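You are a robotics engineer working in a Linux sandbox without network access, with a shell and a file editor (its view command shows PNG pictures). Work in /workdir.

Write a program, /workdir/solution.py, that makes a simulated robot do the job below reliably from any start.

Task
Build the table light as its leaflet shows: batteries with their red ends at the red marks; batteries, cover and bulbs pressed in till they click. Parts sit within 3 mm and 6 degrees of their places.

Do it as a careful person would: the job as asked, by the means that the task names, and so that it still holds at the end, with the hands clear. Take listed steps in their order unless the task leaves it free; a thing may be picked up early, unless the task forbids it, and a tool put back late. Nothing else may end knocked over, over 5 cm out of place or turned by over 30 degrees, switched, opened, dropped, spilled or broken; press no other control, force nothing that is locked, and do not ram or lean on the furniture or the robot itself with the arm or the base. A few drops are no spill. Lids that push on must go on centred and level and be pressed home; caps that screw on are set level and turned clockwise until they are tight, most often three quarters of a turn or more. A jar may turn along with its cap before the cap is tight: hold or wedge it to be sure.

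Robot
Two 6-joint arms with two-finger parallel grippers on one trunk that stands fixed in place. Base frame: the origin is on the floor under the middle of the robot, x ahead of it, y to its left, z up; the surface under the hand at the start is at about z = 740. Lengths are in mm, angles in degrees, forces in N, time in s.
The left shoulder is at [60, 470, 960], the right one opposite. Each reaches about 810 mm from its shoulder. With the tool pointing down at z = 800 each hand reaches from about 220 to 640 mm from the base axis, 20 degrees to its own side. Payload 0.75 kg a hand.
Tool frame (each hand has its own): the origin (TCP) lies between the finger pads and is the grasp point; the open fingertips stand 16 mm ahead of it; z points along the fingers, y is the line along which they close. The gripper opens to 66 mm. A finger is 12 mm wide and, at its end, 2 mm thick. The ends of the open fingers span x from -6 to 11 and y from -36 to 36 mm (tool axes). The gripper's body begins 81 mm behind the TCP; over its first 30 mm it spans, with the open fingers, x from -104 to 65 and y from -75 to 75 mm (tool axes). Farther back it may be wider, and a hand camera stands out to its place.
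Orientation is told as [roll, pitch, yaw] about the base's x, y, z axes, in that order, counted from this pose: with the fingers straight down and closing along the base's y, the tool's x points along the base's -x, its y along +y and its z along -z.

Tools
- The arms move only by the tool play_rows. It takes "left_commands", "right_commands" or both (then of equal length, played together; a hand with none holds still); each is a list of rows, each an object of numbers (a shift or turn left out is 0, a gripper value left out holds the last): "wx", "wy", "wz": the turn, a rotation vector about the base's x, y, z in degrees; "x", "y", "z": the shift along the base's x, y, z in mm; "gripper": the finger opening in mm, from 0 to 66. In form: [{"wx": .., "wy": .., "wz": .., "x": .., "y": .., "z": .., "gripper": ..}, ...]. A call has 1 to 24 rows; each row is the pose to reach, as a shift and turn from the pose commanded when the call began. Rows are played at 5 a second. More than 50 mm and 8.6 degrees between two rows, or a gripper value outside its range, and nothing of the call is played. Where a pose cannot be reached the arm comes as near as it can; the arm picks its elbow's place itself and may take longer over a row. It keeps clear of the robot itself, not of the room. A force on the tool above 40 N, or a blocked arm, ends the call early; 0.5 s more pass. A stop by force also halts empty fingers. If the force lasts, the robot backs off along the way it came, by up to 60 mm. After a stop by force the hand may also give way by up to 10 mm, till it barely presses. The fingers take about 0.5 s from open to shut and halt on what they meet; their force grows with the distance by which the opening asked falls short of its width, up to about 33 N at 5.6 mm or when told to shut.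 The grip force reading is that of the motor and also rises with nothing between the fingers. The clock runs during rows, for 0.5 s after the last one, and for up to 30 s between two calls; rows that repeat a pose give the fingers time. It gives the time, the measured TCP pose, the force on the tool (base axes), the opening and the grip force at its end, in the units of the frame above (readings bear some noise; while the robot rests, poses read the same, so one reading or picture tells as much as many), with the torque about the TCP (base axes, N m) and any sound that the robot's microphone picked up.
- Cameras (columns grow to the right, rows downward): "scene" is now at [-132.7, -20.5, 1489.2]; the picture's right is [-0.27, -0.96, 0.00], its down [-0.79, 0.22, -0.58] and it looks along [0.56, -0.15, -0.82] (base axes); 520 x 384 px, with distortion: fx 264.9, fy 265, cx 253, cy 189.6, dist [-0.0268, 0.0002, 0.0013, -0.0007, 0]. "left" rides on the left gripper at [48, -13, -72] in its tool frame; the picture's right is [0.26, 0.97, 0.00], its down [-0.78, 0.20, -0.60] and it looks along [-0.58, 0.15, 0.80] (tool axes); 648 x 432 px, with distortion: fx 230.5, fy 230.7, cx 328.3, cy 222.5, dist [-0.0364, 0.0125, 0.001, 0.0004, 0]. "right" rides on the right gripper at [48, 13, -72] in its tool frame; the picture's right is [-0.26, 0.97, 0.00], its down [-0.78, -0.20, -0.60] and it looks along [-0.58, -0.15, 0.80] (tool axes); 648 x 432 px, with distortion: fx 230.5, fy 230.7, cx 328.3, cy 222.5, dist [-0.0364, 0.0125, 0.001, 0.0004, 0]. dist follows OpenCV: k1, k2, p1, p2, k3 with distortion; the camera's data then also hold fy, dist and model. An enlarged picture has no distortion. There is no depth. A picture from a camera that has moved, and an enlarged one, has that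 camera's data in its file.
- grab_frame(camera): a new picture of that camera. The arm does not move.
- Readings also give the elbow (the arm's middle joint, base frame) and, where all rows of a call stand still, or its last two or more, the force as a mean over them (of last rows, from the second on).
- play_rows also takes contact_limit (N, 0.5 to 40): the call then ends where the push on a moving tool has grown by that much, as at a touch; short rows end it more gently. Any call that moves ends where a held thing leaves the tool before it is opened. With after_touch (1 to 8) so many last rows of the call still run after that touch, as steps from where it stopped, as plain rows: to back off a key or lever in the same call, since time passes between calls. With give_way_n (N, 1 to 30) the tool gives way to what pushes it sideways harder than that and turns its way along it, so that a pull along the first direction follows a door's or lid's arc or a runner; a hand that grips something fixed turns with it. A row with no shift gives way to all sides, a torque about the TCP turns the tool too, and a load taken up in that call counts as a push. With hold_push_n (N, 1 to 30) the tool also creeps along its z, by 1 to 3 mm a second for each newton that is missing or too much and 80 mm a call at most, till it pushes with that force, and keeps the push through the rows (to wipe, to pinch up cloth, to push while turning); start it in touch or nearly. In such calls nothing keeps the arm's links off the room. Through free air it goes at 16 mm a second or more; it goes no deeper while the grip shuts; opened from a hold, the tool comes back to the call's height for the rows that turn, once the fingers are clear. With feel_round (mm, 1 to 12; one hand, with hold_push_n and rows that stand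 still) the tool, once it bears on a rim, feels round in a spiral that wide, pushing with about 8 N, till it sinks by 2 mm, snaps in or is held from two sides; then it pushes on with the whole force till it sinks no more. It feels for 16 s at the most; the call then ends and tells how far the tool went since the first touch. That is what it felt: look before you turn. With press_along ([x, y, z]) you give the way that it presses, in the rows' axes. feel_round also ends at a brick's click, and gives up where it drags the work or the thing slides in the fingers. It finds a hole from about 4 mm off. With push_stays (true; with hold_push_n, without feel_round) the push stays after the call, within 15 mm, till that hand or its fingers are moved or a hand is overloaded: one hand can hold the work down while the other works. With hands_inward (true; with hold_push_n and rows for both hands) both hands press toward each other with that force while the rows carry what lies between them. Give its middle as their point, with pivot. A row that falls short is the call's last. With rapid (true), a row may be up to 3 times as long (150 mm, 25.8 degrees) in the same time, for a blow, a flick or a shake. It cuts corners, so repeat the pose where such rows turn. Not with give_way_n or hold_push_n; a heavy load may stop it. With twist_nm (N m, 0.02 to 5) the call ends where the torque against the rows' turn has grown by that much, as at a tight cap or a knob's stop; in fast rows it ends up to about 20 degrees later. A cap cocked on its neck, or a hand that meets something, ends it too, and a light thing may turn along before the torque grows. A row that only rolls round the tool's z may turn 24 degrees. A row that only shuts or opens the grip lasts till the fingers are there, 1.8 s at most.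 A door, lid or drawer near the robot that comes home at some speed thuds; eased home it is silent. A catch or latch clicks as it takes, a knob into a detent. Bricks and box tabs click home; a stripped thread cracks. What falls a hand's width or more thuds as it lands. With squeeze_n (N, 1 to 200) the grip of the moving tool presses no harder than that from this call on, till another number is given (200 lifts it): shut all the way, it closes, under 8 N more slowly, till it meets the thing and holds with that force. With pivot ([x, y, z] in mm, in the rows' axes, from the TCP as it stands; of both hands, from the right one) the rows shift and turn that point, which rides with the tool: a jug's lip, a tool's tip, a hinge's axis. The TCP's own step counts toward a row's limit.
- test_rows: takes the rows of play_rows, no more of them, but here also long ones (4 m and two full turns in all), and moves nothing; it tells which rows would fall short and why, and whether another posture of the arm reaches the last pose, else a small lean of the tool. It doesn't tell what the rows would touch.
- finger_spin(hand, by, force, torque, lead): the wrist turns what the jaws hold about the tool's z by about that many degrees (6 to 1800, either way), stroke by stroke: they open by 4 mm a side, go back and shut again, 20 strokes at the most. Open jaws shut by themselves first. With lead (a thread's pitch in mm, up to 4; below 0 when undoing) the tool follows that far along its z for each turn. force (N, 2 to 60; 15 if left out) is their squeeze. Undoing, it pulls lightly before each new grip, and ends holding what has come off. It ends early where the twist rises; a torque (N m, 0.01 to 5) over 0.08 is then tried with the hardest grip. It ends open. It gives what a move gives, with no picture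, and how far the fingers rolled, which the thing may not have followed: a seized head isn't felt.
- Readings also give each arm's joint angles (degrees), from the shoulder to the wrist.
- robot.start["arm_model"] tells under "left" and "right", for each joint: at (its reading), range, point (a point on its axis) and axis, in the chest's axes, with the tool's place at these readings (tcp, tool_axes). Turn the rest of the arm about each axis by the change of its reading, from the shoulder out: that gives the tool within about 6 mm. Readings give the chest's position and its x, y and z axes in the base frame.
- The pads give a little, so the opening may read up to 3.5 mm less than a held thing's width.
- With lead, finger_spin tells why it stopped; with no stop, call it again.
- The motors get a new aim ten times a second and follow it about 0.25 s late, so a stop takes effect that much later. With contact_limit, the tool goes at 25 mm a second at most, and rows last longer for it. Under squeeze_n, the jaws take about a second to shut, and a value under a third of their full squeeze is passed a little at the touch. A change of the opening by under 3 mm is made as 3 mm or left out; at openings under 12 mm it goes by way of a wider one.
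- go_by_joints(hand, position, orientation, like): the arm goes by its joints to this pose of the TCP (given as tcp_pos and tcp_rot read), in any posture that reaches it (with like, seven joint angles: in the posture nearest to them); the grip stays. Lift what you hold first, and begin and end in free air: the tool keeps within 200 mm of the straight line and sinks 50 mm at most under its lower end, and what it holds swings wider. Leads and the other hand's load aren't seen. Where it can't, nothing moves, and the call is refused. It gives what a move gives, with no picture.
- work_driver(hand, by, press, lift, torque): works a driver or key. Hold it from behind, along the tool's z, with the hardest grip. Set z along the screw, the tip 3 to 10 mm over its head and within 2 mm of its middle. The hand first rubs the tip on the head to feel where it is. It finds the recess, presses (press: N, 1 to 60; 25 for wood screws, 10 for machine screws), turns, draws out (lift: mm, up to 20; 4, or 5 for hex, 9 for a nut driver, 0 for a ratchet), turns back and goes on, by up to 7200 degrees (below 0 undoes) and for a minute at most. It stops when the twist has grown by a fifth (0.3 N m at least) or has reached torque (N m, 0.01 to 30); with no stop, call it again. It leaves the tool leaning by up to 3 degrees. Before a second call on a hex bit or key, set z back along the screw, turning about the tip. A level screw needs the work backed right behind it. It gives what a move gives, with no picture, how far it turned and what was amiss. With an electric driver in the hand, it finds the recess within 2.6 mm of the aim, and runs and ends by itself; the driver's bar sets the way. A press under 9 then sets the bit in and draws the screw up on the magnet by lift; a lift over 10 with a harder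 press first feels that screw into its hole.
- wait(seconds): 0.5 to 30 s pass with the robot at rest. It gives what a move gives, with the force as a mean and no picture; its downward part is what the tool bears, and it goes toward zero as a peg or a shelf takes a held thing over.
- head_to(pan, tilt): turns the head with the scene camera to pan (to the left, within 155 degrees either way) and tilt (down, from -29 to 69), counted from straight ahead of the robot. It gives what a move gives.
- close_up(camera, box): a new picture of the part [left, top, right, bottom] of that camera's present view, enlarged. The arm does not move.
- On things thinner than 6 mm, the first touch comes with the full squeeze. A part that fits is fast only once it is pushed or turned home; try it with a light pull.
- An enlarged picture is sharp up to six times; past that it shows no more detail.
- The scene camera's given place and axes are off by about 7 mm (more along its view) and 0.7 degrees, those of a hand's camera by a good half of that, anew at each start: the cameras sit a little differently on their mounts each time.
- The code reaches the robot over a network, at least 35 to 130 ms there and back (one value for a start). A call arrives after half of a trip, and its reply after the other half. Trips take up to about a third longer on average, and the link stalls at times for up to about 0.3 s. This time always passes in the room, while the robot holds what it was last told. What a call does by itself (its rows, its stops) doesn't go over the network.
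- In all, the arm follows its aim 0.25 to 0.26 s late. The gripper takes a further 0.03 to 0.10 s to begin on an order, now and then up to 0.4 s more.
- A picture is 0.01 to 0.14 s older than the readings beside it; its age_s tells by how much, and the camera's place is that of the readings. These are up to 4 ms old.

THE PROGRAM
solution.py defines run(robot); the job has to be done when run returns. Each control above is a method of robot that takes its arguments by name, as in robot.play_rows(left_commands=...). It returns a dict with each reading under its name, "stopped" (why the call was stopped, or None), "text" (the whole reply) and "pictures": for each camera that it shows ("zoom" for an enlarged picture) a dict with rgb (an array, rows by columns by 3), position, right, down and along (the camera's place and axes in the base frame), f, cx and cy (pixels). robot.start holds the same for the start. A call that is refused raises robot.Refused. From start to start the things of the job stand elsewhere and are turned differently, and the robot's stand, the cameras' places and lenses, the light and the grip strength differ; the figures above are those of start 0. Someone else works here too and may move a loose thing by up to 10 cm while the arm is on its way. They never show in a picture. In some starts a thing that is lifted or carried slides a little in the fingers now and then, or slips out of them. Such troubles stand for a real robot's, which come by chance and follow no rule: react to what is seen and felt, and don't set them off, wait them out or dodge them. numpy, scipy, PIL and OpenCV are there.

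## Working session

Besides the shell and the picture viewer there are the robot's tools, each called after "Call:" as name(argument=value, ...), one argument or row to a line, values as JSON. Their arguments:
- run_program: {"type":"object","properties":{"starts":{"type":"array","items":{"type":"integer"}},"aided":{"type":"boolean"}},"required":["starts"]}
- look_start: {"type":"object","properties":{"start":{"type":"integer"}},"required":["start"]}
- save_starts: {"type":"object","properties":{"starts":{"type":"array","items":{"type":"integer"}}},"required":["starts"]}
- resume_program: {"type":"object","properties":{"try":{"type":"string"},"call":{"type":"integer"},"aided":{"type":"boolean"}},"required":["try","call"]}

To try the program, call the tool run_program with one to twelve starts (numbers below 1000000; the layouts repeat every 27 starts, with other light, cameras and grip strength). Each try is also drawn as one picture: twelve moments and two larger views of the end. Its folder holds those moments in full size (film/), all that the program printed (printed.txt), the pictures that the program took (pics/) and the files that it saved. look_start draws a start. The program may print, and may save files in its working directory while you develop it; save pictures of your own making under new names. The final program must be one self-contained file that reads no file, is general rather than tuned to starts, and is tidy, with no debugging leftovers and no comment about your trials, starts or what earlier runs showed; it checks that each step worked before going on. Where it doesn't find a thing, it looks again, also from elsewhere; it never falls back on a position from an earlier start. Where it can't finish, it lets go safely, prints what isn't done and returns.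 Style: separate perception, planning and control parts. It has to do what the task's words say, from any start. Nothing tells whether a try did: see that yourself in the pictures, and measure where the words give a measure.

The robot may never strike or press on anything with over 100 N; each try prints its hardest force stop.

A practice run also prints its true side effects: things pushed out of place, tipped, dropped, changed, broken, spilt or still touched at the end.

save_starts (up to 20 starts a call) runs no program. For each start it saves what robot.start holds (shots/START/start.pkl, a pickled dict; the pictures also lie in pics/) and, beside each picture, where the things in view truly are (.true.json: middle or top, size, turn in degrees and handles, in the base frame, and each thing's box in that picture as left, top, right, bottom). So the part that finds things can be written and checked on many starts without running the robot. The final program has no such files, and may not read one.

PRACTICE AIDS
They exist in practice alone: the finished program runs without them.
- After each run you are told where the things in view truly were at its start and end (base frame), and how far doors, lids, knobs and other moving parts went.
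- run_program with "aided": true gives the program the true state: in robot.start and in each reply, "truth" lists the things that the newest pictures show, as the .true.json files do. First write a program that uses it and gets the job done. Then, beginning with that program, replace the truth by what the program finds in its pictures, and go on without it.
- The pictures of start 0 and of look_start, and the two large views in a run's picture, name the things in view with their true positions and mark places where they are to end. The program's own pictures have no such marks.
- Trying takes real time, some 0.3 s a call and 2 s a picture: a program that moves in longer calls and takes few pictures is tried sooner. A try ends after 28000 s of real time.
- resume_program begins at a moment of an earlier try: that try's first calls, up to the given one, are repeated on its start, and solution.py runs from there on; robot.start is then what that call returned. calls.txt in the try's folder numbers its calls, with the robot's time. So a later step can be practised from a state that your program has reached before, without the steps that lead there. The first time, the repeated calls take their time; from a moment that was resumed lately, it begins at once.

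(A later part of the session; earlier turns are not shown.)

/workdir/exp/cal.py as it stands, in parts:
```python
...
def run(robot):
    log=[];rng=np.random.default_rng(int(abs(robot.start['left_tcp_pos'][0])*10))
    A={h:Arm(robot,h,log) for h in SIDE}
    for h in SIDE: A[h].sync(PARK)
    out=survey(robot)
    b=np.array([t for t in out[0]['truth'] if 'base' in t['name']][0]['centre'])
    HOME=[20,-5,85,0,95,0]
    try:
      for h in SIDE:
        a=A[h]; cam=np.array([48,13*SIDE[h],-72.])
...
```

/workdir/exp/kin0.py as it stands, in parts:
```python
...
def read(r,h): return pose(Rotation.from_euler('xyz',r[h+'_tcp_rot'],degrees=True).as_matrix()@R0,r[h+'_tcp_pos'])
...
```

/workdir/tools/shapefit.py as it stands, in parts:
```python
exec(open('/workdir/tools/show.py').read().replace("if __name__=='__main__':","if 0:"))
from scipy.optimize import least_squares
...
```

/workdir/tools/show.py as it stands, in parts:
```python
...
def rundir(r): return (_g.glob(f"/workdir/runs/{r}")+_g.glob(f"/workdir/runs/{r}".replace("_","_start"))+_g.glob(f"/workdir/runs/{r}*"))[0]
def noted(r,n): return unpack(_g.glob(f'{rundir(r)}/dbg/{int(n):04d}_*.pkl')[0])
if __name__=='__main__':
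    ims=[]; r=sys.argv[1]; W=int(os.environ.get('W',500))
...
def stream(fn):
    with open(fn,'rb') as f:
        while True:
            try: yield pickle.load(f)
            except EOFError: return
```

View /workdir/v/a.png

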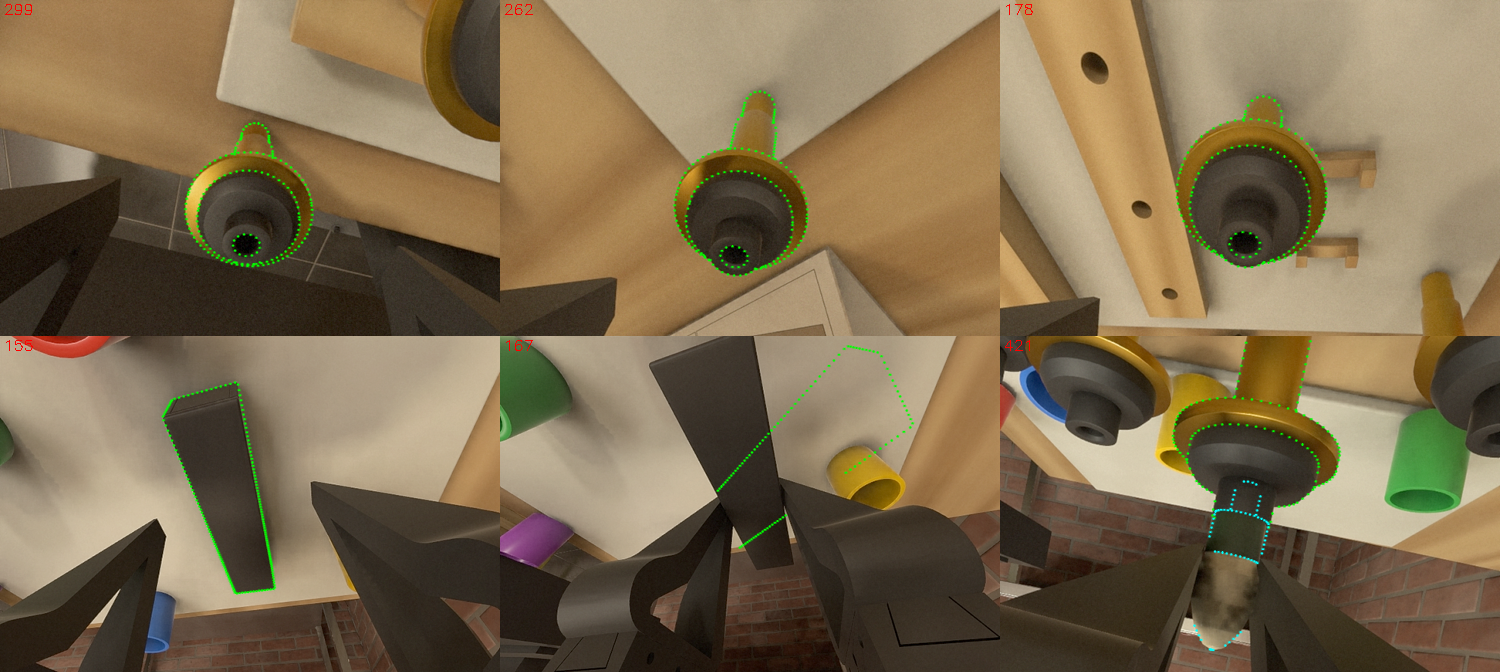

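```bash
cd /workdir && cat > tools/presses.py <<'E'
"""presses.py RUNGLOB PART: one line per insertion attempt"""
import sys,glob,re
for f in sorted(glob.glob(f'/workdir/runs/{sys.argv[1]}/log.txt')):
    part=None; line=''
    for l in open(f):
        w=l.split()
        if len(w)<4: continue
        if w[3]=='MOVE': part=re.search(r'part=(.*?) at',l).group(1)
        if not part or sys.argv[2] not in part: continue
        g=lambda k:[float(x) for x in re.search(k+r'=\[(.*?)\]',l).group(1).split()]
        if w[3]=='lined':
            if line: print(line)
            m=g('miss'); line=f"{f.split('/')[-2][:3]}_{f.split('start')[-1][:-8]} {w[0]} L({m[0]:.1f},{m[1]:.1f},{m[2]:.0f})"
        elif w[3] in('enter','press'): m=g('miss'); line+=f" {w[3][0]}{w[4][2:-3]}:{m[2]:.1f}/{g('f')[2]:.0f}"+('!' if 'click=1' in l else '')
        elif w[3]=='seated': m=g('off'); line+=f" S({m[0]:.1f},{m[1]:.1f},{m[2]:.1f}|{(m[3]**2+m[4]**2)**.5:.0f}) {'home' if 'home=True' in l else 'NO'}"
        elif w[3]=='TROUBLE': line+=' '+l.split('why=')[1][:26].strip()
    if line: print(line)
E
python3 tools/presses.py '02[67]*' bulb; cat > /tmp/t3.py <<'E'
exec(open('/workdir/tools/show.py').read().replace("__name__=='__main__'","False"))
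for n,k,a,r in stream(rundir('027_20')+'/dbg/calls.pkl'):
    if 397<=n<=408 or 415<=n<=423: print(n,k,r.get('left_tcp_pos'),r.get('left_ft_force'),r.get('heard'))
E
python3 /tmp/t3.py
```

```text
026_8 27 L(-0.4,-0.2,11) e3:0.7/2 p6:1.1/7 p13:0.7/15 p20:0.5/21 S(-4.2,-1.0,0.6|4) home bulb: no click here, so it
026_8 54 L(0.2,-0.0,10) e3:3.4/1 p6:0.8/8 p13:0.7/15 p20:0.6/22 S(-3.1,-0.6,0.3|3) home bulb: no click here, so it
026_8 81 L(-0.3,-0.4,9) e3:7.4/-1 e7:6.5/2 e5:5.1/-0 S(-0.6,2.3,4.7|6) NO
026_8 106 L(-1.1,-0.8,9) e3:2.4/3 p6:2.3/8 p13:1.9/17 p20:0.9/23!
026_8 137 L(0.4,-0.1,11) e3:1.1/2 p6:0.9/8 p13:0.7/16 p20:0.6/22 S(2.3,3.5,0.6|4) home bulb: no click here, so it
026_8 168 L(0.5,0.5,10) e3:9.4/2 e7:7.7/2 e5:6.1/-1 S(-1.7,0.9,5.4|3) NO
026_8 192 L(-0.4,-0.6,11) e3:8.6/6 e7:8.4/10 e5:8.3/8 S(1.8,-3.6,9.9|2) NO
026_8 212 L(-0.4,0.3,8) e3:2.1/5 p6:2.0/11 p13:1.0/17!
026_8 248 L(-0.5,-0.3,9) e3:2.3/3 p6:2.1/10 p13:1.7/17 p20:0.6/24!
026_8 291 L(-0.1,0.6,10) e3:2.1/4 p6:1.9/10 p13:1.4/15 p20:1.4/24 p24:1.4/26 p28:-0.7/28 S(1.2,1.9,0.9|6) home bulb: no click here, so it
026_8 341 L(0.7,0.1,11) e3:2.5/2 p6:1.5/8 p13:1.2/16 p20:0.2/23!
026_8 371 L(-0.5,-0.1,9) e3:1.9/3 p6:1.6/9 p13:1.2/16 p20:0.1/22!
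027_12 499 L(-0.3,1.2,7) e3:1.1/4 p6:0.9/9 p13:0.8/17 p20:-1.3/22 S(-2.1,-0.4,0.5|1) home bulb: no click here, so it
027_12 524 L(-0.3,0.2,10) e3:2.1/4 p6:1.7/9 p13:1.6/17 p20:0.1/22!
027_12 563 L(-0.3,1.4,9) e3:3.1/1 p6:0.5/5 p13:0.5/13 p20:0.4/20 S(-2.0,-0.5,0.5|1) home bulb: no click here, so it
027_12 591 L(0.0,0.1,10) e3:2.0/3 p6:1.9/10 p13:0.8/17!
027_12 627 L(-0.3,-0.4,9) e3:0.8/3 p6:0.7/8 p13:0.6/17 p20:-0.2/22 S(-0.4,0.1,0.6|1) home bulb: no click here, so it
027_12 653 L(0.2,0.5,10) e3:2.2/5 p6:2.0/10 p13:0.9/17!
027_12 686 L(-0.0,-0.3,9) e3:1.9/3 p6:1.6/9 p13:0.7/16!
027_12 719 L(0.5,0.1,10) e3:2.8/3 p6:2.5/10 p13:2.4/17 p20:-0.1/22!
027_20 394 L(0.5,-0.4,9) e3:2.9/1 p6:0.7/7 p13:0.4/14 p20:0.3/20 S(0.2,7.0,1.3|7) NO
027_20 413 L(-0.4,-0.0,9) e3:1.0/4 p6:0.9/9 p13:0.5/17 p20:-0.3/23 S(0.2,3.5,0.5|3) home
027_20 457 L(0.5,-0.0,10) e3:1.7/4 p6:1.4/8 p13:1.1/17 p20:0.8/22 S(-1.6,-0.0,1.4|0) home bulb: no click here, so it
027_20 488 L(1.4,0.2,18) e3:8.4/1 e7:8.2/6 e5:8.3/6 S(-3.5,0.3,8.1|0) NO
027_20 510 L(2.0,-0.6,18) e3:17.9/14 e7:17.8/17 e5:17.3/16 S(2.3,-2.3,18.6|3) NO
027_20 531 L(0.2,-1.4,14) e3:13.6/12 e7:13.5/14 e5:13.1/11 S(0.2,-2.3,21.0|3) NO stem: not found where it w
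397 play_rows [559.4, 47.0, 854.2] [-5.5, 2.9, 2.9] None
399 play_rows [559.7, 46.2, 852.3] [-4.3, 1.8, 4.7] None
400 play_rows [559.7, 47.0, 843.4] [-2.2, 1.0, 1.6] None
401 play_rows [557.4, 49.5, 837.5] [2.6, -1.8, 0.4] None
402 play_rows [557.8, 49.4, 835.6] [-0.6, -0.5, 2.6] None
403 play_rows [560.3, 48.8, 837.0] [-7.4, 3.6, 1.7] None
404 play_rows [560.1, 49.1, 836.9] [-2.1, 0.8, -1.7] None
405 play_rows [559.7, 49.1, 836.6] [0.8, -1.7, -3.4] None
406 play_rows [560.7, 48.6, 848.4] [7.7, -3.5, -4.0] None
407 play_rows [557.1, 48.9, 842.2] [3.3, -1.1, 0.3] None
408 play_rows [555.9, 49.4, 838.7] [0.2, 0.6, 1.4] None
415 play_rows [561.9, 47.7, 859.5] [-6.7, 3.2, 2.7] None
417 play_rows [560.2, 48.9, 851.7] [2.2, -1.0, 5.8] None
418 play_rows [560.2, 48.8, 851.2] [1.9, 1.0, 7.5] None
419 play_rows [559.6, 49.2, 847.8] [1.1, 0.1, 7.6] snap
420 play_rows [559.6, 49.1, 847.8] [-0.9, 0.2, 7.9] None
421 play_rows [559.6, 49.1, 847.8] [-4.9, 3.6, 10.0] None
422 play_rows [560.3, 48.1, 847.4] [-2.4, 2.8, 11.8] None
423 play_rows [560.7, 46.4, 847.3] [-1.2, 1.8, 13.6] None
```

```bash
cd /workdir && python3 tools/presses.py '027*' batt; python3 tools/presses.py '027*' cover;  python3 tools/presses.py '027*' stem; python3 tools/presses.py '027*' shade; grep -E "MOVE|heard|TROUBLE|seated|stayed|search|check|base|drag|STOP|grip " runs/027_start3/log.txt | cut -c1-170
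```

```text
027_1 102 L(0.7,0.5,11) e3:9.7/5 e7:5.6/7 p6:2.8/10 p13:1.1/17!
027_1 136 L(0.1,-0.5,12) e3:4.4/5 p6:1.8/7 p13:-2.1/14!
027_12 92 L(0.7,-0.4,12) e3:5.0/3 p6:4.2/7 p13:-0.4/10!
027_12 144 L(-0.2,0.2,11) e3:3.6/5 p6:-0.9/8!
027_15 81 L(-0.4,-0.0,12) e3:5.6/4 p6:0.9/7 p13:-1.4/14!
027_15 116 L(0.6,0.3,11) e3:9.2/6 e7:5.0/8 p6:4.8/13 p13:0.2/14!
027_20 89 L(0.4,-0.3,11) e3:6.7/1 e7:6.0/4 p6:5.8/8 p13:1.6/10!
027_20 124 L(0.2,0.5,10) e3:6.2/2 e7:5.8/8 p6:5.7/13 p13:0.7/17!
027_3 107 L(-0.1,0.4,9) e3:5.4/3 p6:1.8/6 p13:-1.3/12!
027_3 142 L(0.4,-0.3,11) e3:9.6/5 e7:9.5/10 e5:8.5/7 S(2.6,-2.1,9.7|2) NO
027_3 167 L(0.3,1.4,10) e3:6.7/6 e7:3.1/7 p6:1.7/12!
027_7 113 L(-0.4,0.5,8) e3:6.5/2 e7:5.4/8 p6:5.3/8 p13:0.9/13!
027_7 144 L(0.3,-0.6,9) e3:6.8/1 e7:3.2/2 p6:3.1/4 p13:-1.3/7!
027_1 168 L(0.2,-0.2,12) e3:6.7/-0 p6:0.5/7 p13:-0.9/14!
027_12 178 L(-0.2,-0.3,15) e3:6.5/2 p6:1.9/8 p13:0.5/15 p20:-0.4/24!
027_20 160 L(-0.3,0.6,12) e3:4.2/2 p6:1.5/8 p13:1.3/16 p20:0.3/24!
 the right arm stopped: rig cover: not found where it the fingers met something
027_3 322 L(-2.2,5.5,23) e3:22.1/11 e7:22.0/16 e5:20.9/13 base: not found where it w
027_3 349 L(0.8,2.5,18) e3:17.9/9 e7:17.8/16 e5:17.7/12 S(-4.4,3.0,12.4|1) NO
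027_3 371 L(1.2,-0.3,20) e3:19.4/12 e7:19.3/16 e5:18.8/14 S(5.5,1.2,20.9|1) NO base: not found where it w
027_3 395 L(5.8,-3.3,27) e3:21.2/18 e7:21.1/21 e5:20.6/18 S(1.9,4.1,22.8|1) NO base: not found where it w cover: it cannot be put th the fingers met something
 cover: it cannot be put th cover: it cannot be put th cover: it cannot be put th cover: it cannot be put th cover: it cannot be put th cover: it cannot be put th cover: it cannot be put th cover: it cannot be put th
027_1 206 L(0.3,0.3,19) e3:16.5/7 e7:16.4/12 e5:16.4/9 S(2.7,-3.4,16.8|1) NO
027_1 226 L(0.3,0.1,20) e3:16.7/5 e7:16.7/8 e5:16.7/5 S(0.6,0.0,16.8|1) NO
027_1 247 L(0.1,-0.0,18) e3:13.6/2 p3:-0.9/5 S(-0.3,-1.1,-0.3|0) home
027_1 284 L(-0.5,0.2,19) e3:9.9/3 p3:-0.2/7 S(0.5,-1.0,-0.3|0) home stem: not found where it w stem: not found where it w stem: not found where it w stem: not found where it w stem: not found where it w stem: not found where it w stem: not found where it w stem: not found where it w
027_12 219 L(0.3,0.4,18) e3:13.6/2 p3:-0.9/5 S(0.5,0.6,-0.4|1) home
027_12 265 L(-0.4,0.3,18) e3:15.8/0 e7:10.0/2 p3:3.6/2 p9:-0.5/6 S(1.0,-0.7,-0.6|1) home
027_12 308 L(0.3,-0.5,21) e3:12.5/1 p3:-0.7/4 S(2.7,0.4,-3.3|2) home
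027_12 343 L(0.2,0.2,19) e3:10.4/1 p3:-0.6/6 S(0.7,0.1,-0.4|1) home stem: not found where it w
027_12 437 L(0.7,-1.2,21) e3:16.4/4 e7:16.4/7 e5:16.4/4 S(-1.3,2.0,17.0|1) NO
027_12 455 L(-0.2,-0.0,20) e3:14.7/1 p3:-1.5/1 S(0.0,-0.1,-1.0|1) home
027_20 193 L(0.1,0.0,20) e3:11.8/1 p3:-1.0/4 S(0.5,-0.9,-0.5|3) home
027_20 232 L(-0.7,-0.3,20) e3:11.7/0 p3:1.9/4 p9:-0.6/9 S(0.9,-1.0,-0.3|2) home
027_20 276 L(1.5,-1.3,21) e3:13.6/0 p3:0.8/2 S(1.1,0.1,0.2|1) home
027_20 313 L(-0.1,-0.0,19) e3:14.5/-0 p3:5.6/1 p9:1.3/8 p16:-0.7/12 S(1.4,-0.4,-0.2|4) home
027_20 354 L(0.5,0.2,20) e3:12.9/-0 p3:5.0/2 p9:-0.1/8 S(2.3,0.3,0.5|1) home
027_12 753 L(-0.8,-1.2,10) e3:2.1/6 p3:1.6/9 p9:-2.1/13 S(-2.1,-0.6,2.2|1) NO
027_12 775 L(-0.1,-0.9,7) e3:1.8/5 p3:1.7/8 p9:1.4/15 p16:-10.4/14 S(-1.4,-1.9,-10.0|1) home
027_12 816 L(-0.6,-0.0,8) e3:1.6/5 p3:1.5/8 p9:0.9/14 p16:-11.5/15 S(-1.1,-1.4,-11.8|2) home
027_12 857 L(0.3,-0.0,10) e3:1.3/4 p3:1.3/7 p9:0.7/14 S(-1.4,-0.5,0.6|2) home
027_12 897 L(0.3,0.0,9) e3:1.1/7 p3:1.1/10 p9:0.1/14 S(0.3,-0.2,0.6|0) home
027_12 938 L(-0.6,-0.7,10) e3:1.2/4 p3:1.1/8 p9:-1.7/14 S(-0.6,-0.6,1.1|2) home
49 c44 46s search missing={} doubtful=[('stem', array([421., 158., 757.]), np.float64(0.62)), ('yellow shade', array([ 653., -127.,  769.]), 0.61), ('red shade', array([ 
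60 c52 79s search missing={} doubtful=[('yellow shade', array([ 654., -127.,  768.]), np.float64(0.53)), ('red shade', array([ 403., -272.,  769.]), np.float64(0.32)), ('
70 c58 95s search missing={} doubtful=[('yellow shade', array([ 653., -128.,  768.]), np.float64(0.5)), ('red shade', array([ 402., -273.,  768.]), np.float64(0.33)), ('g
73 c61 112s dragfrom share=0.89 d=[0.0 -1.3 2.0 -0.3 0.2 0.1] at=[560.6 17.4 -178] to=[474 18.8 -163]
78 c66 119s grip miss=[-0.9 -0.2 -1.5 -0.9 -0.2 0.7] width=21.70 f=[-0.3 -2.6 5.2] ff=29.90
79 c67 122s dragged off=[14.4 12.1 -1.4 0.2 -0.6 1.2] f=[9.1 -5.5 -2.1] w=22.00
80 c81 132s base share=0.94 place=[491.5 33.5 -164.4]
81 c81 132s MOVE part=battery at=[601 296 756] arm=left cost=0.86 to=[480 59 779] seat=True
93 c91 147s grip miss=[-0.3 -0.2 0.7 -0.0 0.0 0.6] width=12.90 f=[-5.0 2.3 1.6] ff=30.10
111 c104 164s heard what=snap
113 c107 168s MOVE part=battery at=[667 240 755] arm=left cost=1.39 to=[535 72 779] seat=True
124 c116 180s grip miss=[-1.3 0.9 0.4 -0.5 -0.5 -0.9] width=12.90 f=[7.8 -1.5 0.3] ff=30.00
150 c135 205s seated off=[2.6 -2.1 9.7 0.4 -1.6 0.5] home=False f=[-1.2 1.7 0.3]
171 c152 223s heard what=snap
173 c166 231s base share=0.89 place=[491 34 -164.5]
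174 c166 231s MOVE part=cover at=[644 -222 759] arm=right cost=1.84 to=[484 60 770] seat=True
190 c180 250s grip miss=[-0.4 3.5 3.0 0.5 -0.9 0.5] width=28.10 f=[5.7 2.8 2.0] ff=30.50
200 c188 259s TROUBLE why=the right arm stopped: right hand out of reach, approached as far as the arm can
209 c201 276s MOVE part=cover at=[533 -159 760] arm=right cost=6.16 to=[500 -190 748] seat=False
226 c215 292s grip miss=[1.6 1.2 3.0 -0.1 -0.1 -0.6] width=28.10 f=[-6.0 -4.8 7.4] ff=30.50
236 c227 307s MOVE part=cover at=[499 -189 759] arm=right cost=2.28 to=[480 73 770] seat=True
240 c229 312s TROUBLE why=cover: not found where it was
245 c231 314s search missing={'yellow shade': 1} doubtful=[('red shade', array([ 391., -272.,  768.]), np.float64(0.46)), ('purple shade', array([532., -76., 758.]), np.f
246 c242 319s base share=0.89 place=[491.1 34 -164.5]
271 c259 344s search missing={} doubtful=[('stem', array([420., 158., 758.]), np.float64(0.5)), ('red shade', array([ 400., -274.,  768.]), np.float64(0.46))]
279 c265 367s search missing={} doubtful=[('stem', array([420., 157., 758.]), np.float64(0.58)), ('red shade', array([ 400., -275.,  768.]), np.float64(0.4))]
280 c265 367s MOVE part=cover at=[489 -189 759] arm=right cost=1.70 to=[484 60 770] seat=True
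293 c275 386s grip miss=[3.0 -0.1 5.8 1.5 -1.1 -0.6] width=40.70 f=[9.5 0.1 7.6] ff=0.00
294 c277 389s TROUBLE why=the fingers met something on the way down
295 c277 389s MOVE part=cover at=[490 -186 759] arm=right cost=1.72 to=[484 60 770] seat=True
308 c288 405s grip miss=[2.0 0.9 2.2 1.0 -0.6 -0.1] width=28.10 f=[-6.7 -2.4 7.9] ff=30.20
330 c305 430s TROUBLE why=base: not found where it was
331 c316 435s base share=0.90 place=[488.7 29.6 -163.8]
357 c336 461s seated off=[-4.4 3.0 12.4 -0.3 -1.2 0.9] home=False f=[-5.9 -11.2 1.6]
379 c352 480s seated off=[5.5 1.2 20.9 -1.2 -0.2 -1.0] home=False f=[-5.6 -8.7 0.4]
383 c354 482s TROUBLE why=base: not found where it was
384 c365 488s base share=0.90 place=[488.6 30.1 -163.9]
403 c377 506s seated off=[1.9 4.1 22.8 0.8 -1.2 0.1] home=False f=[-2.9 -4.6 0.9]
407 c379 508s TROUBLE why=base: not found where it was
414 c389 526s MOVE part=cover at=[500 -189 767] arm=right cost=1.39 to=[480 54 770] seat=True
426 c399 538s grip miss=[0.7 -0.6 0.7 0.1 -0.1 0.4] width=28.10 f=[0.0 0.7 5.1] ff=29.90
429 c401 540s TROUBLE why=cover: it cannot be put there as it sits in the fingers
441 c414 557s MOVE part=cover at=[499 -191 759] arm=right cost=1.62 to=[480 54 770] seat=True
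452 c422 566s grip miss=[-1.3 3.2 5.2 0.4 -0.8 0.5] width=41.00 f=[-4.2 0.8 9.3] ff=0.60
453 c424 568s TROUBLE why=the fingers met something on the way down
454 c424 568s MOVE part=cover at=[502 -191 760] arm=right cost=2.49 to=[480 54 770] seat=True
464 c431 576s grip miss=[-1.2 0.6 4.4 -0.1 -0.2 0.8] width=41.00 f=[-4.4 -0.6 10.7] ff=0.60
```

```bash
cd /workdir && awk '$1>=174 && $1<=240 || $1>=280 && $1<=331' runs/027_start3/log.txt | grep -vE "enter|tour" | cut -c1-175; grep -E "fingers " runs/027_start3/log.txt | head -8 | cut -c1-120
```

```text
174 c166 231s MOVE part=cover at=[644 -222 759] arm=right cost=1.84 to=[484 60 770] seat=True
177 c168 236s loose share=0.75 n=174 like=1.00
178 c168 236s inspect d=[2.4 3.9 1.1 3.4 1.0 -0.5] over=2.11 grip=[0.0 -36 0.0] w=29.00 open=41.00 cost=1.90
189 c179 248s close k=8 off=[0.7 1.2 3.0]
190 c180 250s grip miss=[-0.4 3.5 3.0 0.5 -0.9 0.5] width=28.10 f=[5.7 2.8 2.0] ff=30.50
192 c182 252s held share=0.64 n=77 d=[-0.4 -0.0 -0.4 -0.2 -0.0 -0.3] w=28.10
195 c184 255s held share=0.70 n=84 d=[-0.7 0.2 0.1 -2.7 -2.9 -1.8] w=28.10
196 c184 255s guide share=1.00 n=37 d=[-1.1 3.5 1.0 -0.1 0.3 0.4]
198 c186 257s held share=0.74 n=84 d=[0.1 0.1 -0.1 0.6 0.0 -0.3] w=28.10
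199 c186 257s guide share=0.57 n=67 d=[-2.0 10.0 0.4 -0.2 0.4 -1.7]
200 c188 259s TROUBLE why=the right arm stopped: right hand out of reach, approached as far as the arm can
203 c192 265s held share=0.77 n=84 d=[0.1 -0.0 0.1 0.3 -0.2 -0.3] w=28.10
208 c197 271s close k=4 off=[2.9 1.2 3.4]
209 c201 276s MOVE part=cover at=[533 -159 760] arm=right cost=6.16 to=[500 -190 748] seat=False
210 c201 276s travel goal=[35 42 73 -5.0 57 35] room=-1.91 n=1
213 c203 278s loose share=1.00 n=174 like=1.00
214 c203 278s inspect d=[1.8 1.3 -1.5 -0.8 1.1 -2.7] over=0.61 grip=[0.0 -9.0 0.0] w=29.00 open=35.00 cost=6.25
225 c214 291s close k=8 off=[1.7 0.1 3.2]
226 c215 292s grip miss=[1.6 1.2 3.0 -0.1 -0.1 -0.6] width=28.10 f=[-6.0 -4.8 7.4] ff=30.50
228 c217 294s held share=0.90 n=91 d=[-1.8 1.9 0.0 2.0 0.2 -0.9] w=28.10
231 c219 297s held share=0.90 n=90 d=[0.6 0.1 -0.2 -0.3 -0.1 -0.0] w=28.10
235 c223 301s close k=3 off=[-0.7 0.7 1.2]
236 c227 307s MOVE part=cover at=[499 -189 759] arm=right cost=2.28 to=[480 73 770] seat=True
239 c229 312s loose share=0.28 n=170 like=1.00
240 c229 312s TROUBLE why=cover: not found where it was
280 c265 367s MOVE part=cover at=[489 -189 759] arm=right cost=1.70 to=[484 60 770] seat=True
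283 c267 377s loose share=1.00 n=154 like=1.00
284 c267 377s inspect d=[0.7 2.6 0.1 -0.1 0.2 0.3] over=0.17 grip=[0.0 36 0.0] w=29.00 open=41.00 cost=1.73
292 c275 386s close k=6 off=[3.2 0.1 5.8]
293 c275 386s grip miss=[3.0 -0.1 5.8 1.5 -1.1 -0.6] width=40.70 f=[9.5 0.1 7.6] ff=0.00
294 c277 389s TROUBLE why=the fingers met something on the way down
295 c277 389s MOVE part=cover at=[490 -186 759] arm=right cost=1.72 to=[484 60 770] seat=True
298 c279 394s loose share=0.69 n=174 like=1.00
299 c279 394s inspect d=[-7.7 3.5 0.9 1.3 -2.0 -0.3] over=2.48 grip=[0.0 -36 0.0] w=29.00 open=41.00 cost=1.96
307 c287 403s close k=6 off=[1.4 1.0 2.5]
308 c288 405s grip miss=[2.0 0.9 2.2 1.0 -0.6 -0.1] width=28.10 f=[-6.7 -2.4 7.9] ff=30.20
310 c290 407s held share=0.43 n=94 d=[-0.0 0.1 0.1 1.4 2.1 0.7] w=28.10
313 c293 414s held share=0.89 n=85 d=[-0.5 1.2 -1.0 -1.2 0.3 0.2] w=28.10
314 c293 414s guide share=1.00 n=37 d=[-0.4 -0.5 -5.8 0.1 0.6 1.1]
316 c295 416s held share=0.92 n=93 d=[-0.1 0.5 -0.4 0.8 -0.0 -0.6] w=28.10
317 c295 416s guide share=0.51 n=59 d=[2.2 -9.0 -2.3 0.1 0.3 -0.3]
321 c299 420s close k=3 off=[-2.4 5.2 9.0]
322 c299 420s lined miss=[-2.2 5.5 23 1.8 -1.0 1.1] f=[4.4 10.8 4.0] q=[56.5 59.1 50.7 -31.7 45.9 56.6]
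328 c305 430s held share=0.85 n=94 d=[-0.3 0.4 -0.5 2.0 1.5 0.9] w=28.10
329 c305 430s guide share=0.47 n=92 d=[3.8 7.4 2.9 0.1 0.0 -0.5]
330 c305 430s TROUBLE why=base: not found where it was
331 c316 435s base share=0.90 place=[488.7 29.6 -163.8]
7 c17 14s fingers share=0.95 n=182 off=[-0.2 1.9 4.6 0.0 -0.2 -0.1]
27 c31 33s fingers share=0.65 n=164 off=[6.7 1.4 -15.3 0.1 -0.1 0.1]
35 c36 39s fingers share=0.62 n=182 off=[2.2 3.6 -5.2 0.2 0.0 -0.4]
40 c39 41s fingers share=0.49 n=182 off=[2.1 3.6 -4.9 0.1 0.0 -0.3]
48 c44 46s fingers share=0.52 n=181 off=[6.3 7.5 -12.8 0.1 0.0 -0.2]
294 c277 389s TROUBLE why=the fingers met something on the way down
453 c424 568s TROUBLE why=the fingers met something on the way down
GIVE UP {'why': 'the fingers met something on the way down'}
```

View /workdir/runs/027_start3/film.png

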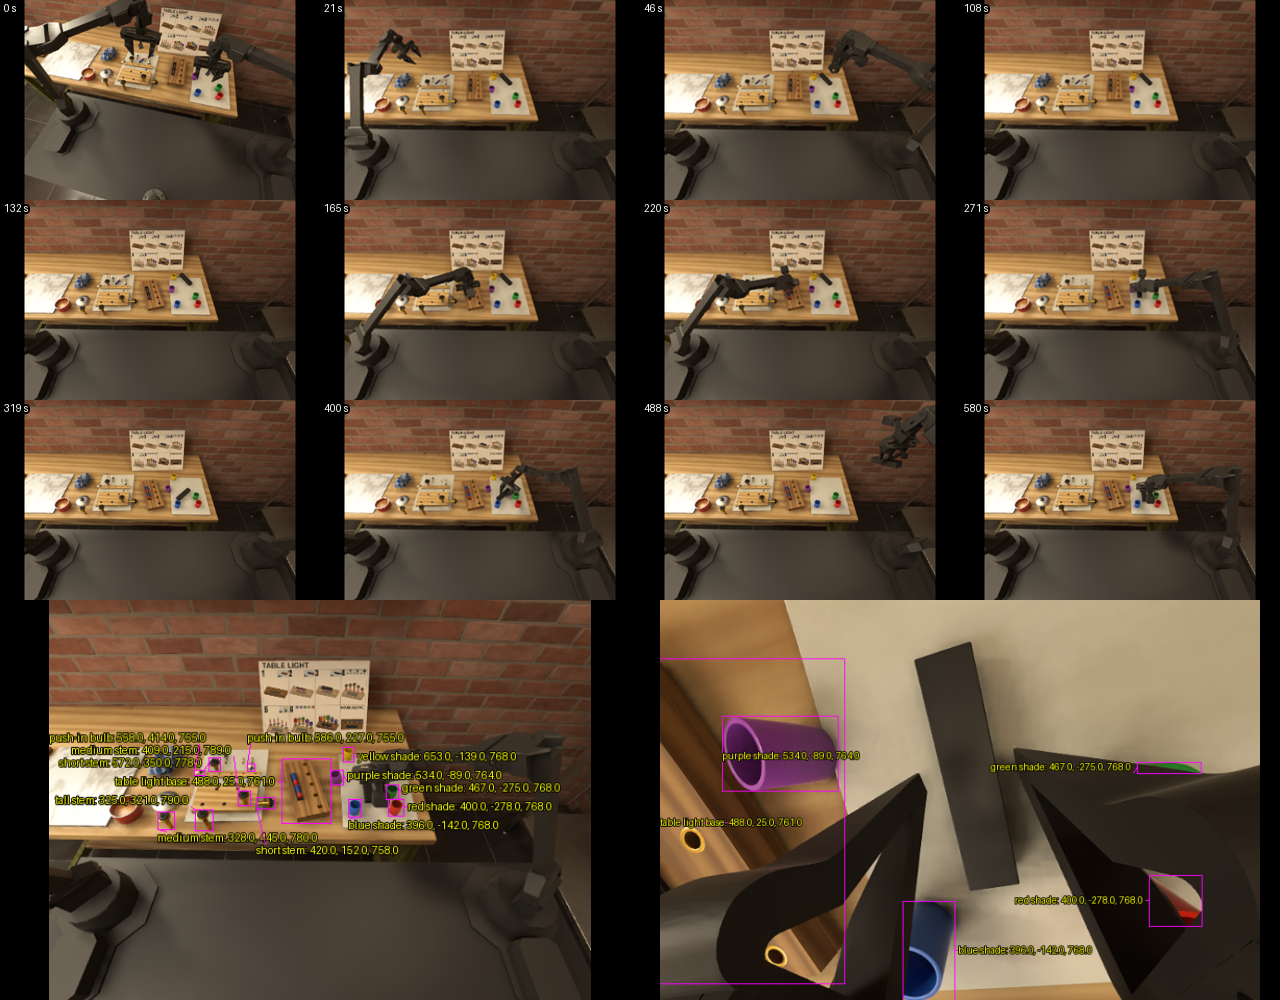

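```bash
cd /workdir && grep -h " fingers " runs/02[47]*/log.txt | grep -v TROUBLE| cut -c1-120; grep -n "JAWS" -B3 -A22 src/d_arm.py | sed -n 1,90p; cat src/f_calib.py; sed -n 120,245p src/e_track.py
```

```text
7 c17 14s fingers share=0.85 n=182 off=[-1.3 0.4 -2.9 -0.1 -0.1 0.3]
15 c22 21s fingers share=1.00 n=182 off=[-1.3 0.5 -3.0 -0.1 -0.3 0.4]
29 c32 35s fingers share=0.99 n=182 off=[1.1 1.8 5.1 -0.2 0.1 0.2]
7 c17 14s fingers share=0.99 n=182 off=[3.4 -3.7 0.6 0.3 -0.2 -0.1]
27 c31 33s fingers share=0.55 n=182 off=[-0.7 0.7 0.9 -0.1 -0.1 -0.1]
35 c36 41s fingers share=0.97 n=182 off=[0.0 0.5 -0.6 -0.0 -0.1 0.1]
7 c17 14s fingers share=0.95 n=182 off=[-4.0 0.5 -1.7 0.2 0.0 -0.2]
29 c31 34s fingers share=0.85 n=178 off=[-1.4 5.1 -2.9 -0.1 -0.1 0.7]
37 c36 41s fingers share=0.85 n=182 off=[-4.2 2.0 5.3 0.2 -0.2 -0.4]
42 c39 44s fingers share=0.63 n=175 off=[0.6 0.0 -5.3 0.3 -0.3 -0.1]
50 c44 49s fingers share=0.63 n=175 off=[0.7 0.0 -5.3 0.3 -0.3 -0.0]
7 c17 14s fingers share=0.92 n=182 off=[-2.0 -0.8 3.8 -0.1 0.1 -0.0]
27 c31 32s fingers share=0.57 n=182 off=[-6.1 -2.2 6.7 -0.0 0.1 -0.0]
35 c36 39s fingers share=0.97 n=182 off=[-5.2 -2.5 5.1 0.0 0.2 0.3]
7 c17 14s fingers share=0.95 n=182 off=[-0.2 1.9 4.6 0.0 -0.2 -0.1]
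27 c31 33s fingers share=0.65 n=164 off=[6.7 1.4 -15.3 0.1 -0.1 0.1]
35 c36 39s fingers share=0.62 n=182 off=[2.2 3.6 -5.2 0.2 0.0 -0.4]
40 c39 41s fingers share=0.49 n=182 off=[2.1 3.6 -4.9 0.1 0.0 -0.3]
48 c44 46s fingers share=0.52 n=181 off=[6.3 7.5 -12.8 0.1 0.0 -0.2]
GIVE UP {'why': 'the fingers met something on the way down'}
7 c17 13s fingers share=0.94 n=182 off=[-0.8 -2.9 4.9 0.3 0.0 0.0]
27 c31 33s fingers share=0.54 n=182 off=[-7.4 0.4 4.8 -0.0 -0.3 -0.1]
35 c36 40s fingers share=0.89 n=182 off=[-5.8 -0.2 1.8 -0.0 -0.3 0.0]
40 c39 45s fingers share=0.92 n=177 off=[-3.3 2.8 -5.3 -0.5 -0.0 1.1]
48 c44 50s fingers share=0.86 n=182 off=[-3.1 2.9 -5.5 -0.4 -0.0 1.1]
123-    return Blocks([], marks, [((3, 4), (0, 1), (8, 9))])
124-
125-
126:JAWS = jaws_shape()
127-
128-
129-def gripper_skin(opening):
130-    """Points all over a gripper, in its tool frame, at one opening or at each of many."""
131-    finger = FINGER_SKIN + np.multiply.outer(opening, [[0, 0.5, 0]])
132-    hand = np.broadcast_to(HAND_SKIN, np.shape(opening) + HAND_SKIN.shape)
133-    return np.concatenate([finger, finger * [1, -1, 1], hand], axis=-2)
134-
135-
136-def finger_blinds(mount, opening):
137-    """The fingers, a little swollen, as bodies in the frame of the hand's camera."""
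138-    finger = finger_solid(FINGER, swell=1.2).corners + [0, opening / 2, 0]
139-    return [Solid(apply(inv(mount), finger * [1, side, 1])) for side in (-1, 1)]


# ======================================================================================
# Perception, part 2: where the arms and cameras truly are
# ======================================================================================

CAMERA_NOISE = {"scene": spread(0.3, 0.3, 0.3, 0.02, 0.02, 0.02),
                "left": spread(0.7, 0.7, 0.7, 0.2, 0.2, 0.2),
                "right": spread(0.7, 0.7, 0.7, 0.2, 0.2, 0.2)}
SHAPE_NOISE = spread(0.2, 0.2, 0.3, 0.1, 0.1, 0.1)


def lever(frm, to):
    """Turns a twist about one point into the same twist about another."""
    M = np.eye(6)
    M[:3, 3:] = np.radians(np.cross(np.eye(3), to - frm)).T
    return M


def flat_pose(x, y, yaw, z=TABLE_Z):
    return pose(about(2, yaw), np.stack(np.broadcast_arrays(x, y, z), axis=-1))


def flat_place(T):
    return np.array([T[0, 3], T[1, 3], np.degrees(np.arctan2(T[1, 0], T[0, 0]))])


class Calibration:
    """Least squares over sightings of the big flat things. The unknowns are each arm's joint
    offsets and camera mount, the scene camera's pose, and x, y and yaw of each of those things."""

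    def __init__(self):
        self.slot, self.value, self.prior, self.sizes = {}, np.zeros(0), np.zeros(0), np.zeros(0)
        self.cov, self.sightings, self.mounts = np.zeros((0, 0)), [], {}
        for hand in SIDE:
            self._add(hand, np.zeros(12), [2.2] * 6 + [2.5, 2.5, 5.5] + [0.3] * 3)
        self._add("scene", np.zeros(6), [6, 6, 12, 0.7, 0.7, 0.7])

    def _add(self, name, value, sizes):
        self.slot[name] = slice(len(self.value), len(self.value) + len(value))
        self.value, self.prior = np.r_[self.value, value], np.r_[self.prior, value]
        self.sizes = np.r_[self.sizes, sizes]
        self.cov = block_diag(self.cov, spread(*sizes))

    def add_landmark(self, name, T):
        self._add(name, flat_place(T), [20, 20, 4])

    def landmark(self, name):
        return flat_pose(*self.value[self.slot[name]])

    def offsets(self, hand):
        return self.value[self.slot[hand]][:6]

    def mount_error(self, hand):
        error = self.value[self.slot[hand]][6:]
        return pose(rot(error[3:]), error[:3])

    def camera(self, source):
        """The true pose of the camera that took a picture."""
        name, q, said = source
        if name == "scene":
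            return twist_pose(self.value[self.slot[name]], said[:3, 3]) @ said
        return (forward(name, q + self.offsets(name)) @ inv(forward(name, q)) @ said
                @ self.mount_error(name))

    def _slope(self, source, centre, landmark=None):
        """How the unknowns move a thing as that camera would place it, less its own motion;
        and the covariance of what they leave unexplained."""
        name, q, _ = source
        T, J = self.camera(source), np.zeros((6, len(self.value)))
        from_eye = lever(T[:3, 3], centre)
        if name == "scene":
            J[:, self.slot[name]] = from_eye
        else:
            J[:, self.slot[name]] = np.c_[jacobian(name, q + self.offsets(name), centre),
                                          from_eye @ block_diag(T[:3, :3], T[:3, :3])]
        if landmark:
            J[:, self.slot[landmark]] = -lever(self.landmark(landmark)[:3, 3], centre)[:, [0, 1, 5]]
        return J, from_eye @ CAMERA_NOISE[name] @ from_eye.T + SHAPE_NOISE

    def doubt(self, source, centre, landmark=None):
        """The covariance of the twist by which a thing at centre may seem displaced."""
        J, noise = self._slope(source, centre, landmark)
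        return J @ self.cov @ J.T + noise

    def gain(self, source, centre, landmark):
        """How much a sighting of the landmark from there would tell."""
        J, noise = self._slope(source, centre, landmark)
        return np.linalg.slogdet(np.eye(6) + np.linalg.solve(2 * noise, J @ self.cov @ J.T))[1]

    def sight(self, view, landmark, fit):
        back = inv(view.T)
        self.sightings.append((view.source, landmark, back @ fit.T, apply(back, fit.centre), fit.info))

    def sight_fingers(self, hand, said_mount, fit):
        """Takes in where a hand's own fingers show, with its camera at said_mount."""
        seen = inv(said_mount) @ inv(fit.T) @ said_mount
        back = block_diag(said_mount[:3, :3], said_mount[:3, :3])
        J = lever(said_mount[:3, 3], fit.centre) @ back
        info = np.linalg.solve(np.eye(6) + fit.info @ SHAPE_NOISE, fit.info)
        self.mounts[hand] = (np.r_[seen[:3, 3], rotvec(seen[:3, :3])], J.T @ info @ J)

    def solve(self, rounds=4):
        for _ in range(rounds):
            info = np.diag(self.sizes ** -2.0)
            pull = info @ (self.prior - self.value)
            for hand, (error, weight) in self.mounts.items():
                own = slice(self.slot[hand].start + 6, self.slot[hand].stop)
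                info[own, own] += weight
                pull[own] += weight @ (error - self.value[own])
            for sighting in self.sightings:
                J, weight, miss = self._term(*sighting)
                info += J.T @ weight @ J
                pull -= J.T @ weight @ miss
            self.cov = np.linalg.inv(info)
            self.value = self.value + self.cov @ pull

    def _term(self, source, landmark, seen, centre, info):
        T = self.camera(source)
        centre = apply(T, centre)
        J, noise = self._slope(source, centre, landmark)
        miss = twist_between(self.landmark(landmark), T @ seen, centre)
        weight = np.linalg.solve(np.eye(6) + info @ noise, info)
        surprise = miss @ np.linalg.solve(np.eye(6) + weight @ J @ self.cov @ J.T, weight) @ miss
        return J, weight / (1 + surprise / 25), miss
    return cv2.remap(image, pixels[..., 0], pixels[..., 1], cv2.INTER_LINEAR,
                     borderMode=cv2.BORDER_REPLICATE)


def find_edges(view, rows, span):
    """Seeks each sample's edge within span pixels along its normal.
    Gives the pixels, the normals, the offsets found and their weights (0 for none)."""
    stride = 1 if span <= 7 else 2 if span <= 16 else 4
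    span /= stride
    pixels, normal = edge_pixels(view, rows)
    steps = np.arange(-int(span) - 3, int(span) + 4, dtype=np.float32)
    line = pixels[:, None] + stride * steps[None, :, None] * normal[:, None]
    aside = 1.2 * stride * np.c_[-normal[:, 1], normal[:, 0]][:, None]
    colour = sum(sample(view.blurred(stride), line + k * aside) for k in (-1, 0, 1)) / 3
    change = colour[:, 2:] - colour[:, :-2]
    level = cv2.blur(colour, (5, 1), borderType=cv2.BORDER_REPLICATE)[:, 1:-1] + BLACK_LEVEL
    strength = np.maximum(edge_strength(change / level, rows[:, 9:]), 0.0)
    here = strength[:, 2:-2]
    peak = (here >= strength[:, 1:-3]) & (here > strength[:, 3:-1]) & (here > 0.04)
    merit = peak * here / (here + 0.15)
    best = (merit * np.exp(-0.5 * (steps[3:-3] / (0.9 * span)) ** 2)).argmax(axis=1)
    each, around = np.arange(len(rows)), np.arange(-2, 3)
    near = change[each[:, None], best[:, None] + 2 + around]
    mass = np.maximum(np.einsum("nkc,nc->nk", near, near[:, 2]), 0.0) ** 3 + 1e-6
    offset = steps[3:-3][best] + mass @ around / mass.sum(axis=1)
    return pixels, normal, stride * offset, merit[each, best]


def edge_terms(view, rows, span, centre):
    """How each sample's offset depends on a twist about centre, the offsets, and their weights.
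    The edges are sought within span mm, and offsets are told as shares of that."""
    span = max(2.0, span * view.scale(centre))
    pixels, normal, offset, merit = find_edges(view, rows, span)
    slope = np.c_[normal, -((pixels - view.centre) * normal).sum(axis=1) / view.f]
    slope = slope @ view.T[:3, :3].T * view.scale(rows[:, :3])[:, None] / span
    return np.c_[slope, np.radians(np.cross(rows[:, :3] - centre, slope))], offset / span, merit


class Fit:
    """The outcome of an alignment: the pose T, the information on its twist about centre,
    and what share of how many edge samples were found where they belong."""

    def __init__(self, T, centre, info, share, count):
        self.T, self.centre, self.info, self.share, self.count = T, centre, info, share, count


def align(thing, views, others, doubt, reach, start=None):
    """Moves a thing's edges onto those in the views, from up to reach mm away.
    Doubt is the covariance of its twist about its centre; start is a better first guess."""
    centre, prior = thing.centre, np.linalg.inv(doubt)
    twist = np.zeros(6) if start is None else twist_between(thing.T, start, centre)
    finest = max(0.6, 2.0 / max(view.scale(centre) for view in views))
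    rounds = 1 + int(np.ceil(np.log(max(reach / finest, 1.0)) / 0.5))
    info, share, count = np.zeros((6, 6)), 0.0, 0
    for span in [*np.geomspace(max(reach, finest), finest, rounds), finest]:
        T = twist_pose(twist, centre) @ thing.T
        seen = [(view, visible_edges(view, thing.shape, T, others)) for view in views]
        terms = [edge_terms(view, rows, span, centre + twist[:3]) for view, rows in seen if len(rows)]
        if not terms:
            return Fit(thing.T, centre, np.zeros((6, 6)), 0.0, 0)
        J, offset, merit = (np.concatenate(part) for part in zip(*terms))
        step = np.zeros(6)
        for width in (1.0, 0.6, 0.4, 0.35):
            weight = 2.5 * merit / (1 + ((offset - J @ step) / width) ** 2) ** 2
            info = J.T @ (weight[:, None] * J)
            step = np.linalg.solve(info + prior, J.T @ (weight * offset) - prior @ twist)
        twist = np.r_[twist[:3] + step[:3], rotvec(rot(step[3:]) @ rot(twist[3:]))]
        count = len(offset)
        share = float(np.mean((merit > 0) & (np.abs(offset - J @ step) < 0.65)))
    return Fit(twist_pose(twist, centre) @ thing.T, centre + twist[:3], info, share, count)


def spread(*sizes):
    """The covariance that goes with these standard deviations."""
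    return np.diag(np.array(sizes, float) ** 2)


def slide(view, rows, radius, blur, most=150):
    """Tries the edge samples at all shifts within radius pixels, on the picture blurred by so
    many pixels. Gives the best score (about 0 to 1) and its shift."""
    if len(rows) < 12:
        return 0.0, np.zeros(2)
    rows = rows[::1 + len(rows) // most]
    pixels, normal = edge_pixels(view, rows)
    lo = np.clip(pixels.min(axis=0) - radius - 4 * blur, 0, view.size - 8).astype(int)
    hi = np.clip(pixels.max(axis=0) + radius + 4 * blur, lo + 8, view.size).astype(int)
    shrink = max(1, int(blur / 1.5))
    part = cv2.resize(view.blurred()[lo[1]:hi[1], lo[0]:hi[0]], None, fx=1 / shrink, fy=1 / shrink,
                      interpolation=cv2.INTER_AREA)
    part = cv2.GaussianBlur(np.log(part + BLACK_LEVEL), (0, 0), 0.85 * blur / shrink)
    k = int(np.ceil(radius / blur))
    shifts = np.mgrid[-k:k + 1, -k:k + 1].reshape(2, -1).T * blur
    shifts = shifts[np.linalg.norm(shifts, axis=1) <= radius + 0.5 * blur]
    places = (pixels[:, None] + shifts - lo + 0.5) / shrink - 0.5
    dx, dy = (sample(cv2.Sobel(part, cv2.CV_32F, *order, scale=0.375 * blur / shrink), places)
              for order in ((1, 0), (0, 1)))
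    nx, ny = normal.astype(np.float32).T[:, :, None, None]
    across = edge_strength(dx * nx + dy * ny, rows[:, 9:])
    along = np.abs(edge_strength(dy * nx - dx * ny, rows[:, 9:]))
    strength = np.maximum(across - along, 0.0)
    score = (strength / (strength + 0.12)).mean(axis=0)
    return float(score.max()), shifts[score.argmax()]


def slide_pose(view, thing, T, others, radius, blur):
    """The score and the pose of a thing that is slid across the line of sight by up to radius mm."""
    centre = apply(T, thing.middle)
    scale = view.scale(centre)
    rows = visible_edges(view, thing.shape, T, others)
    score, shift = slide(view, rows, radius * scale, max(1.0, blur * scale))
    swing = np.cross(unit(centre - view.eye), unit(view.ray(view.project(centre) + shift)))
    return score, twist_pose(np.r_[0, 0, 0, np.degrees(swing)], view.eye) @ T


def track(thing, views, others, doubt):
    """Finds a thing near where it is believed to be; the first view gives the rough place."""
    sight = unit(thing.centre - views[0].eye)
    across = np.eye(3) - np.outer(sight, sight)
    radius = 2.5 * np.sqrt(np.linalg.eigvalsh(across @ doubt[:3, :3] @ across)[-1])
    swing = np.radians(2 * np.sqrt(np.linalg.eigvalsh(doubt[3:, 3:])[-1])) * thing.reach
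    blur = max(radius / 12, 0.8)
    start = slide_pose(views[0], thing, thing.T, others, radius, blur)[1] if radius > 3 else None
    return align(thing, views, others, doubt, max(3.0, 2 * blur, min(swing / 2, 9.0)), start)
```

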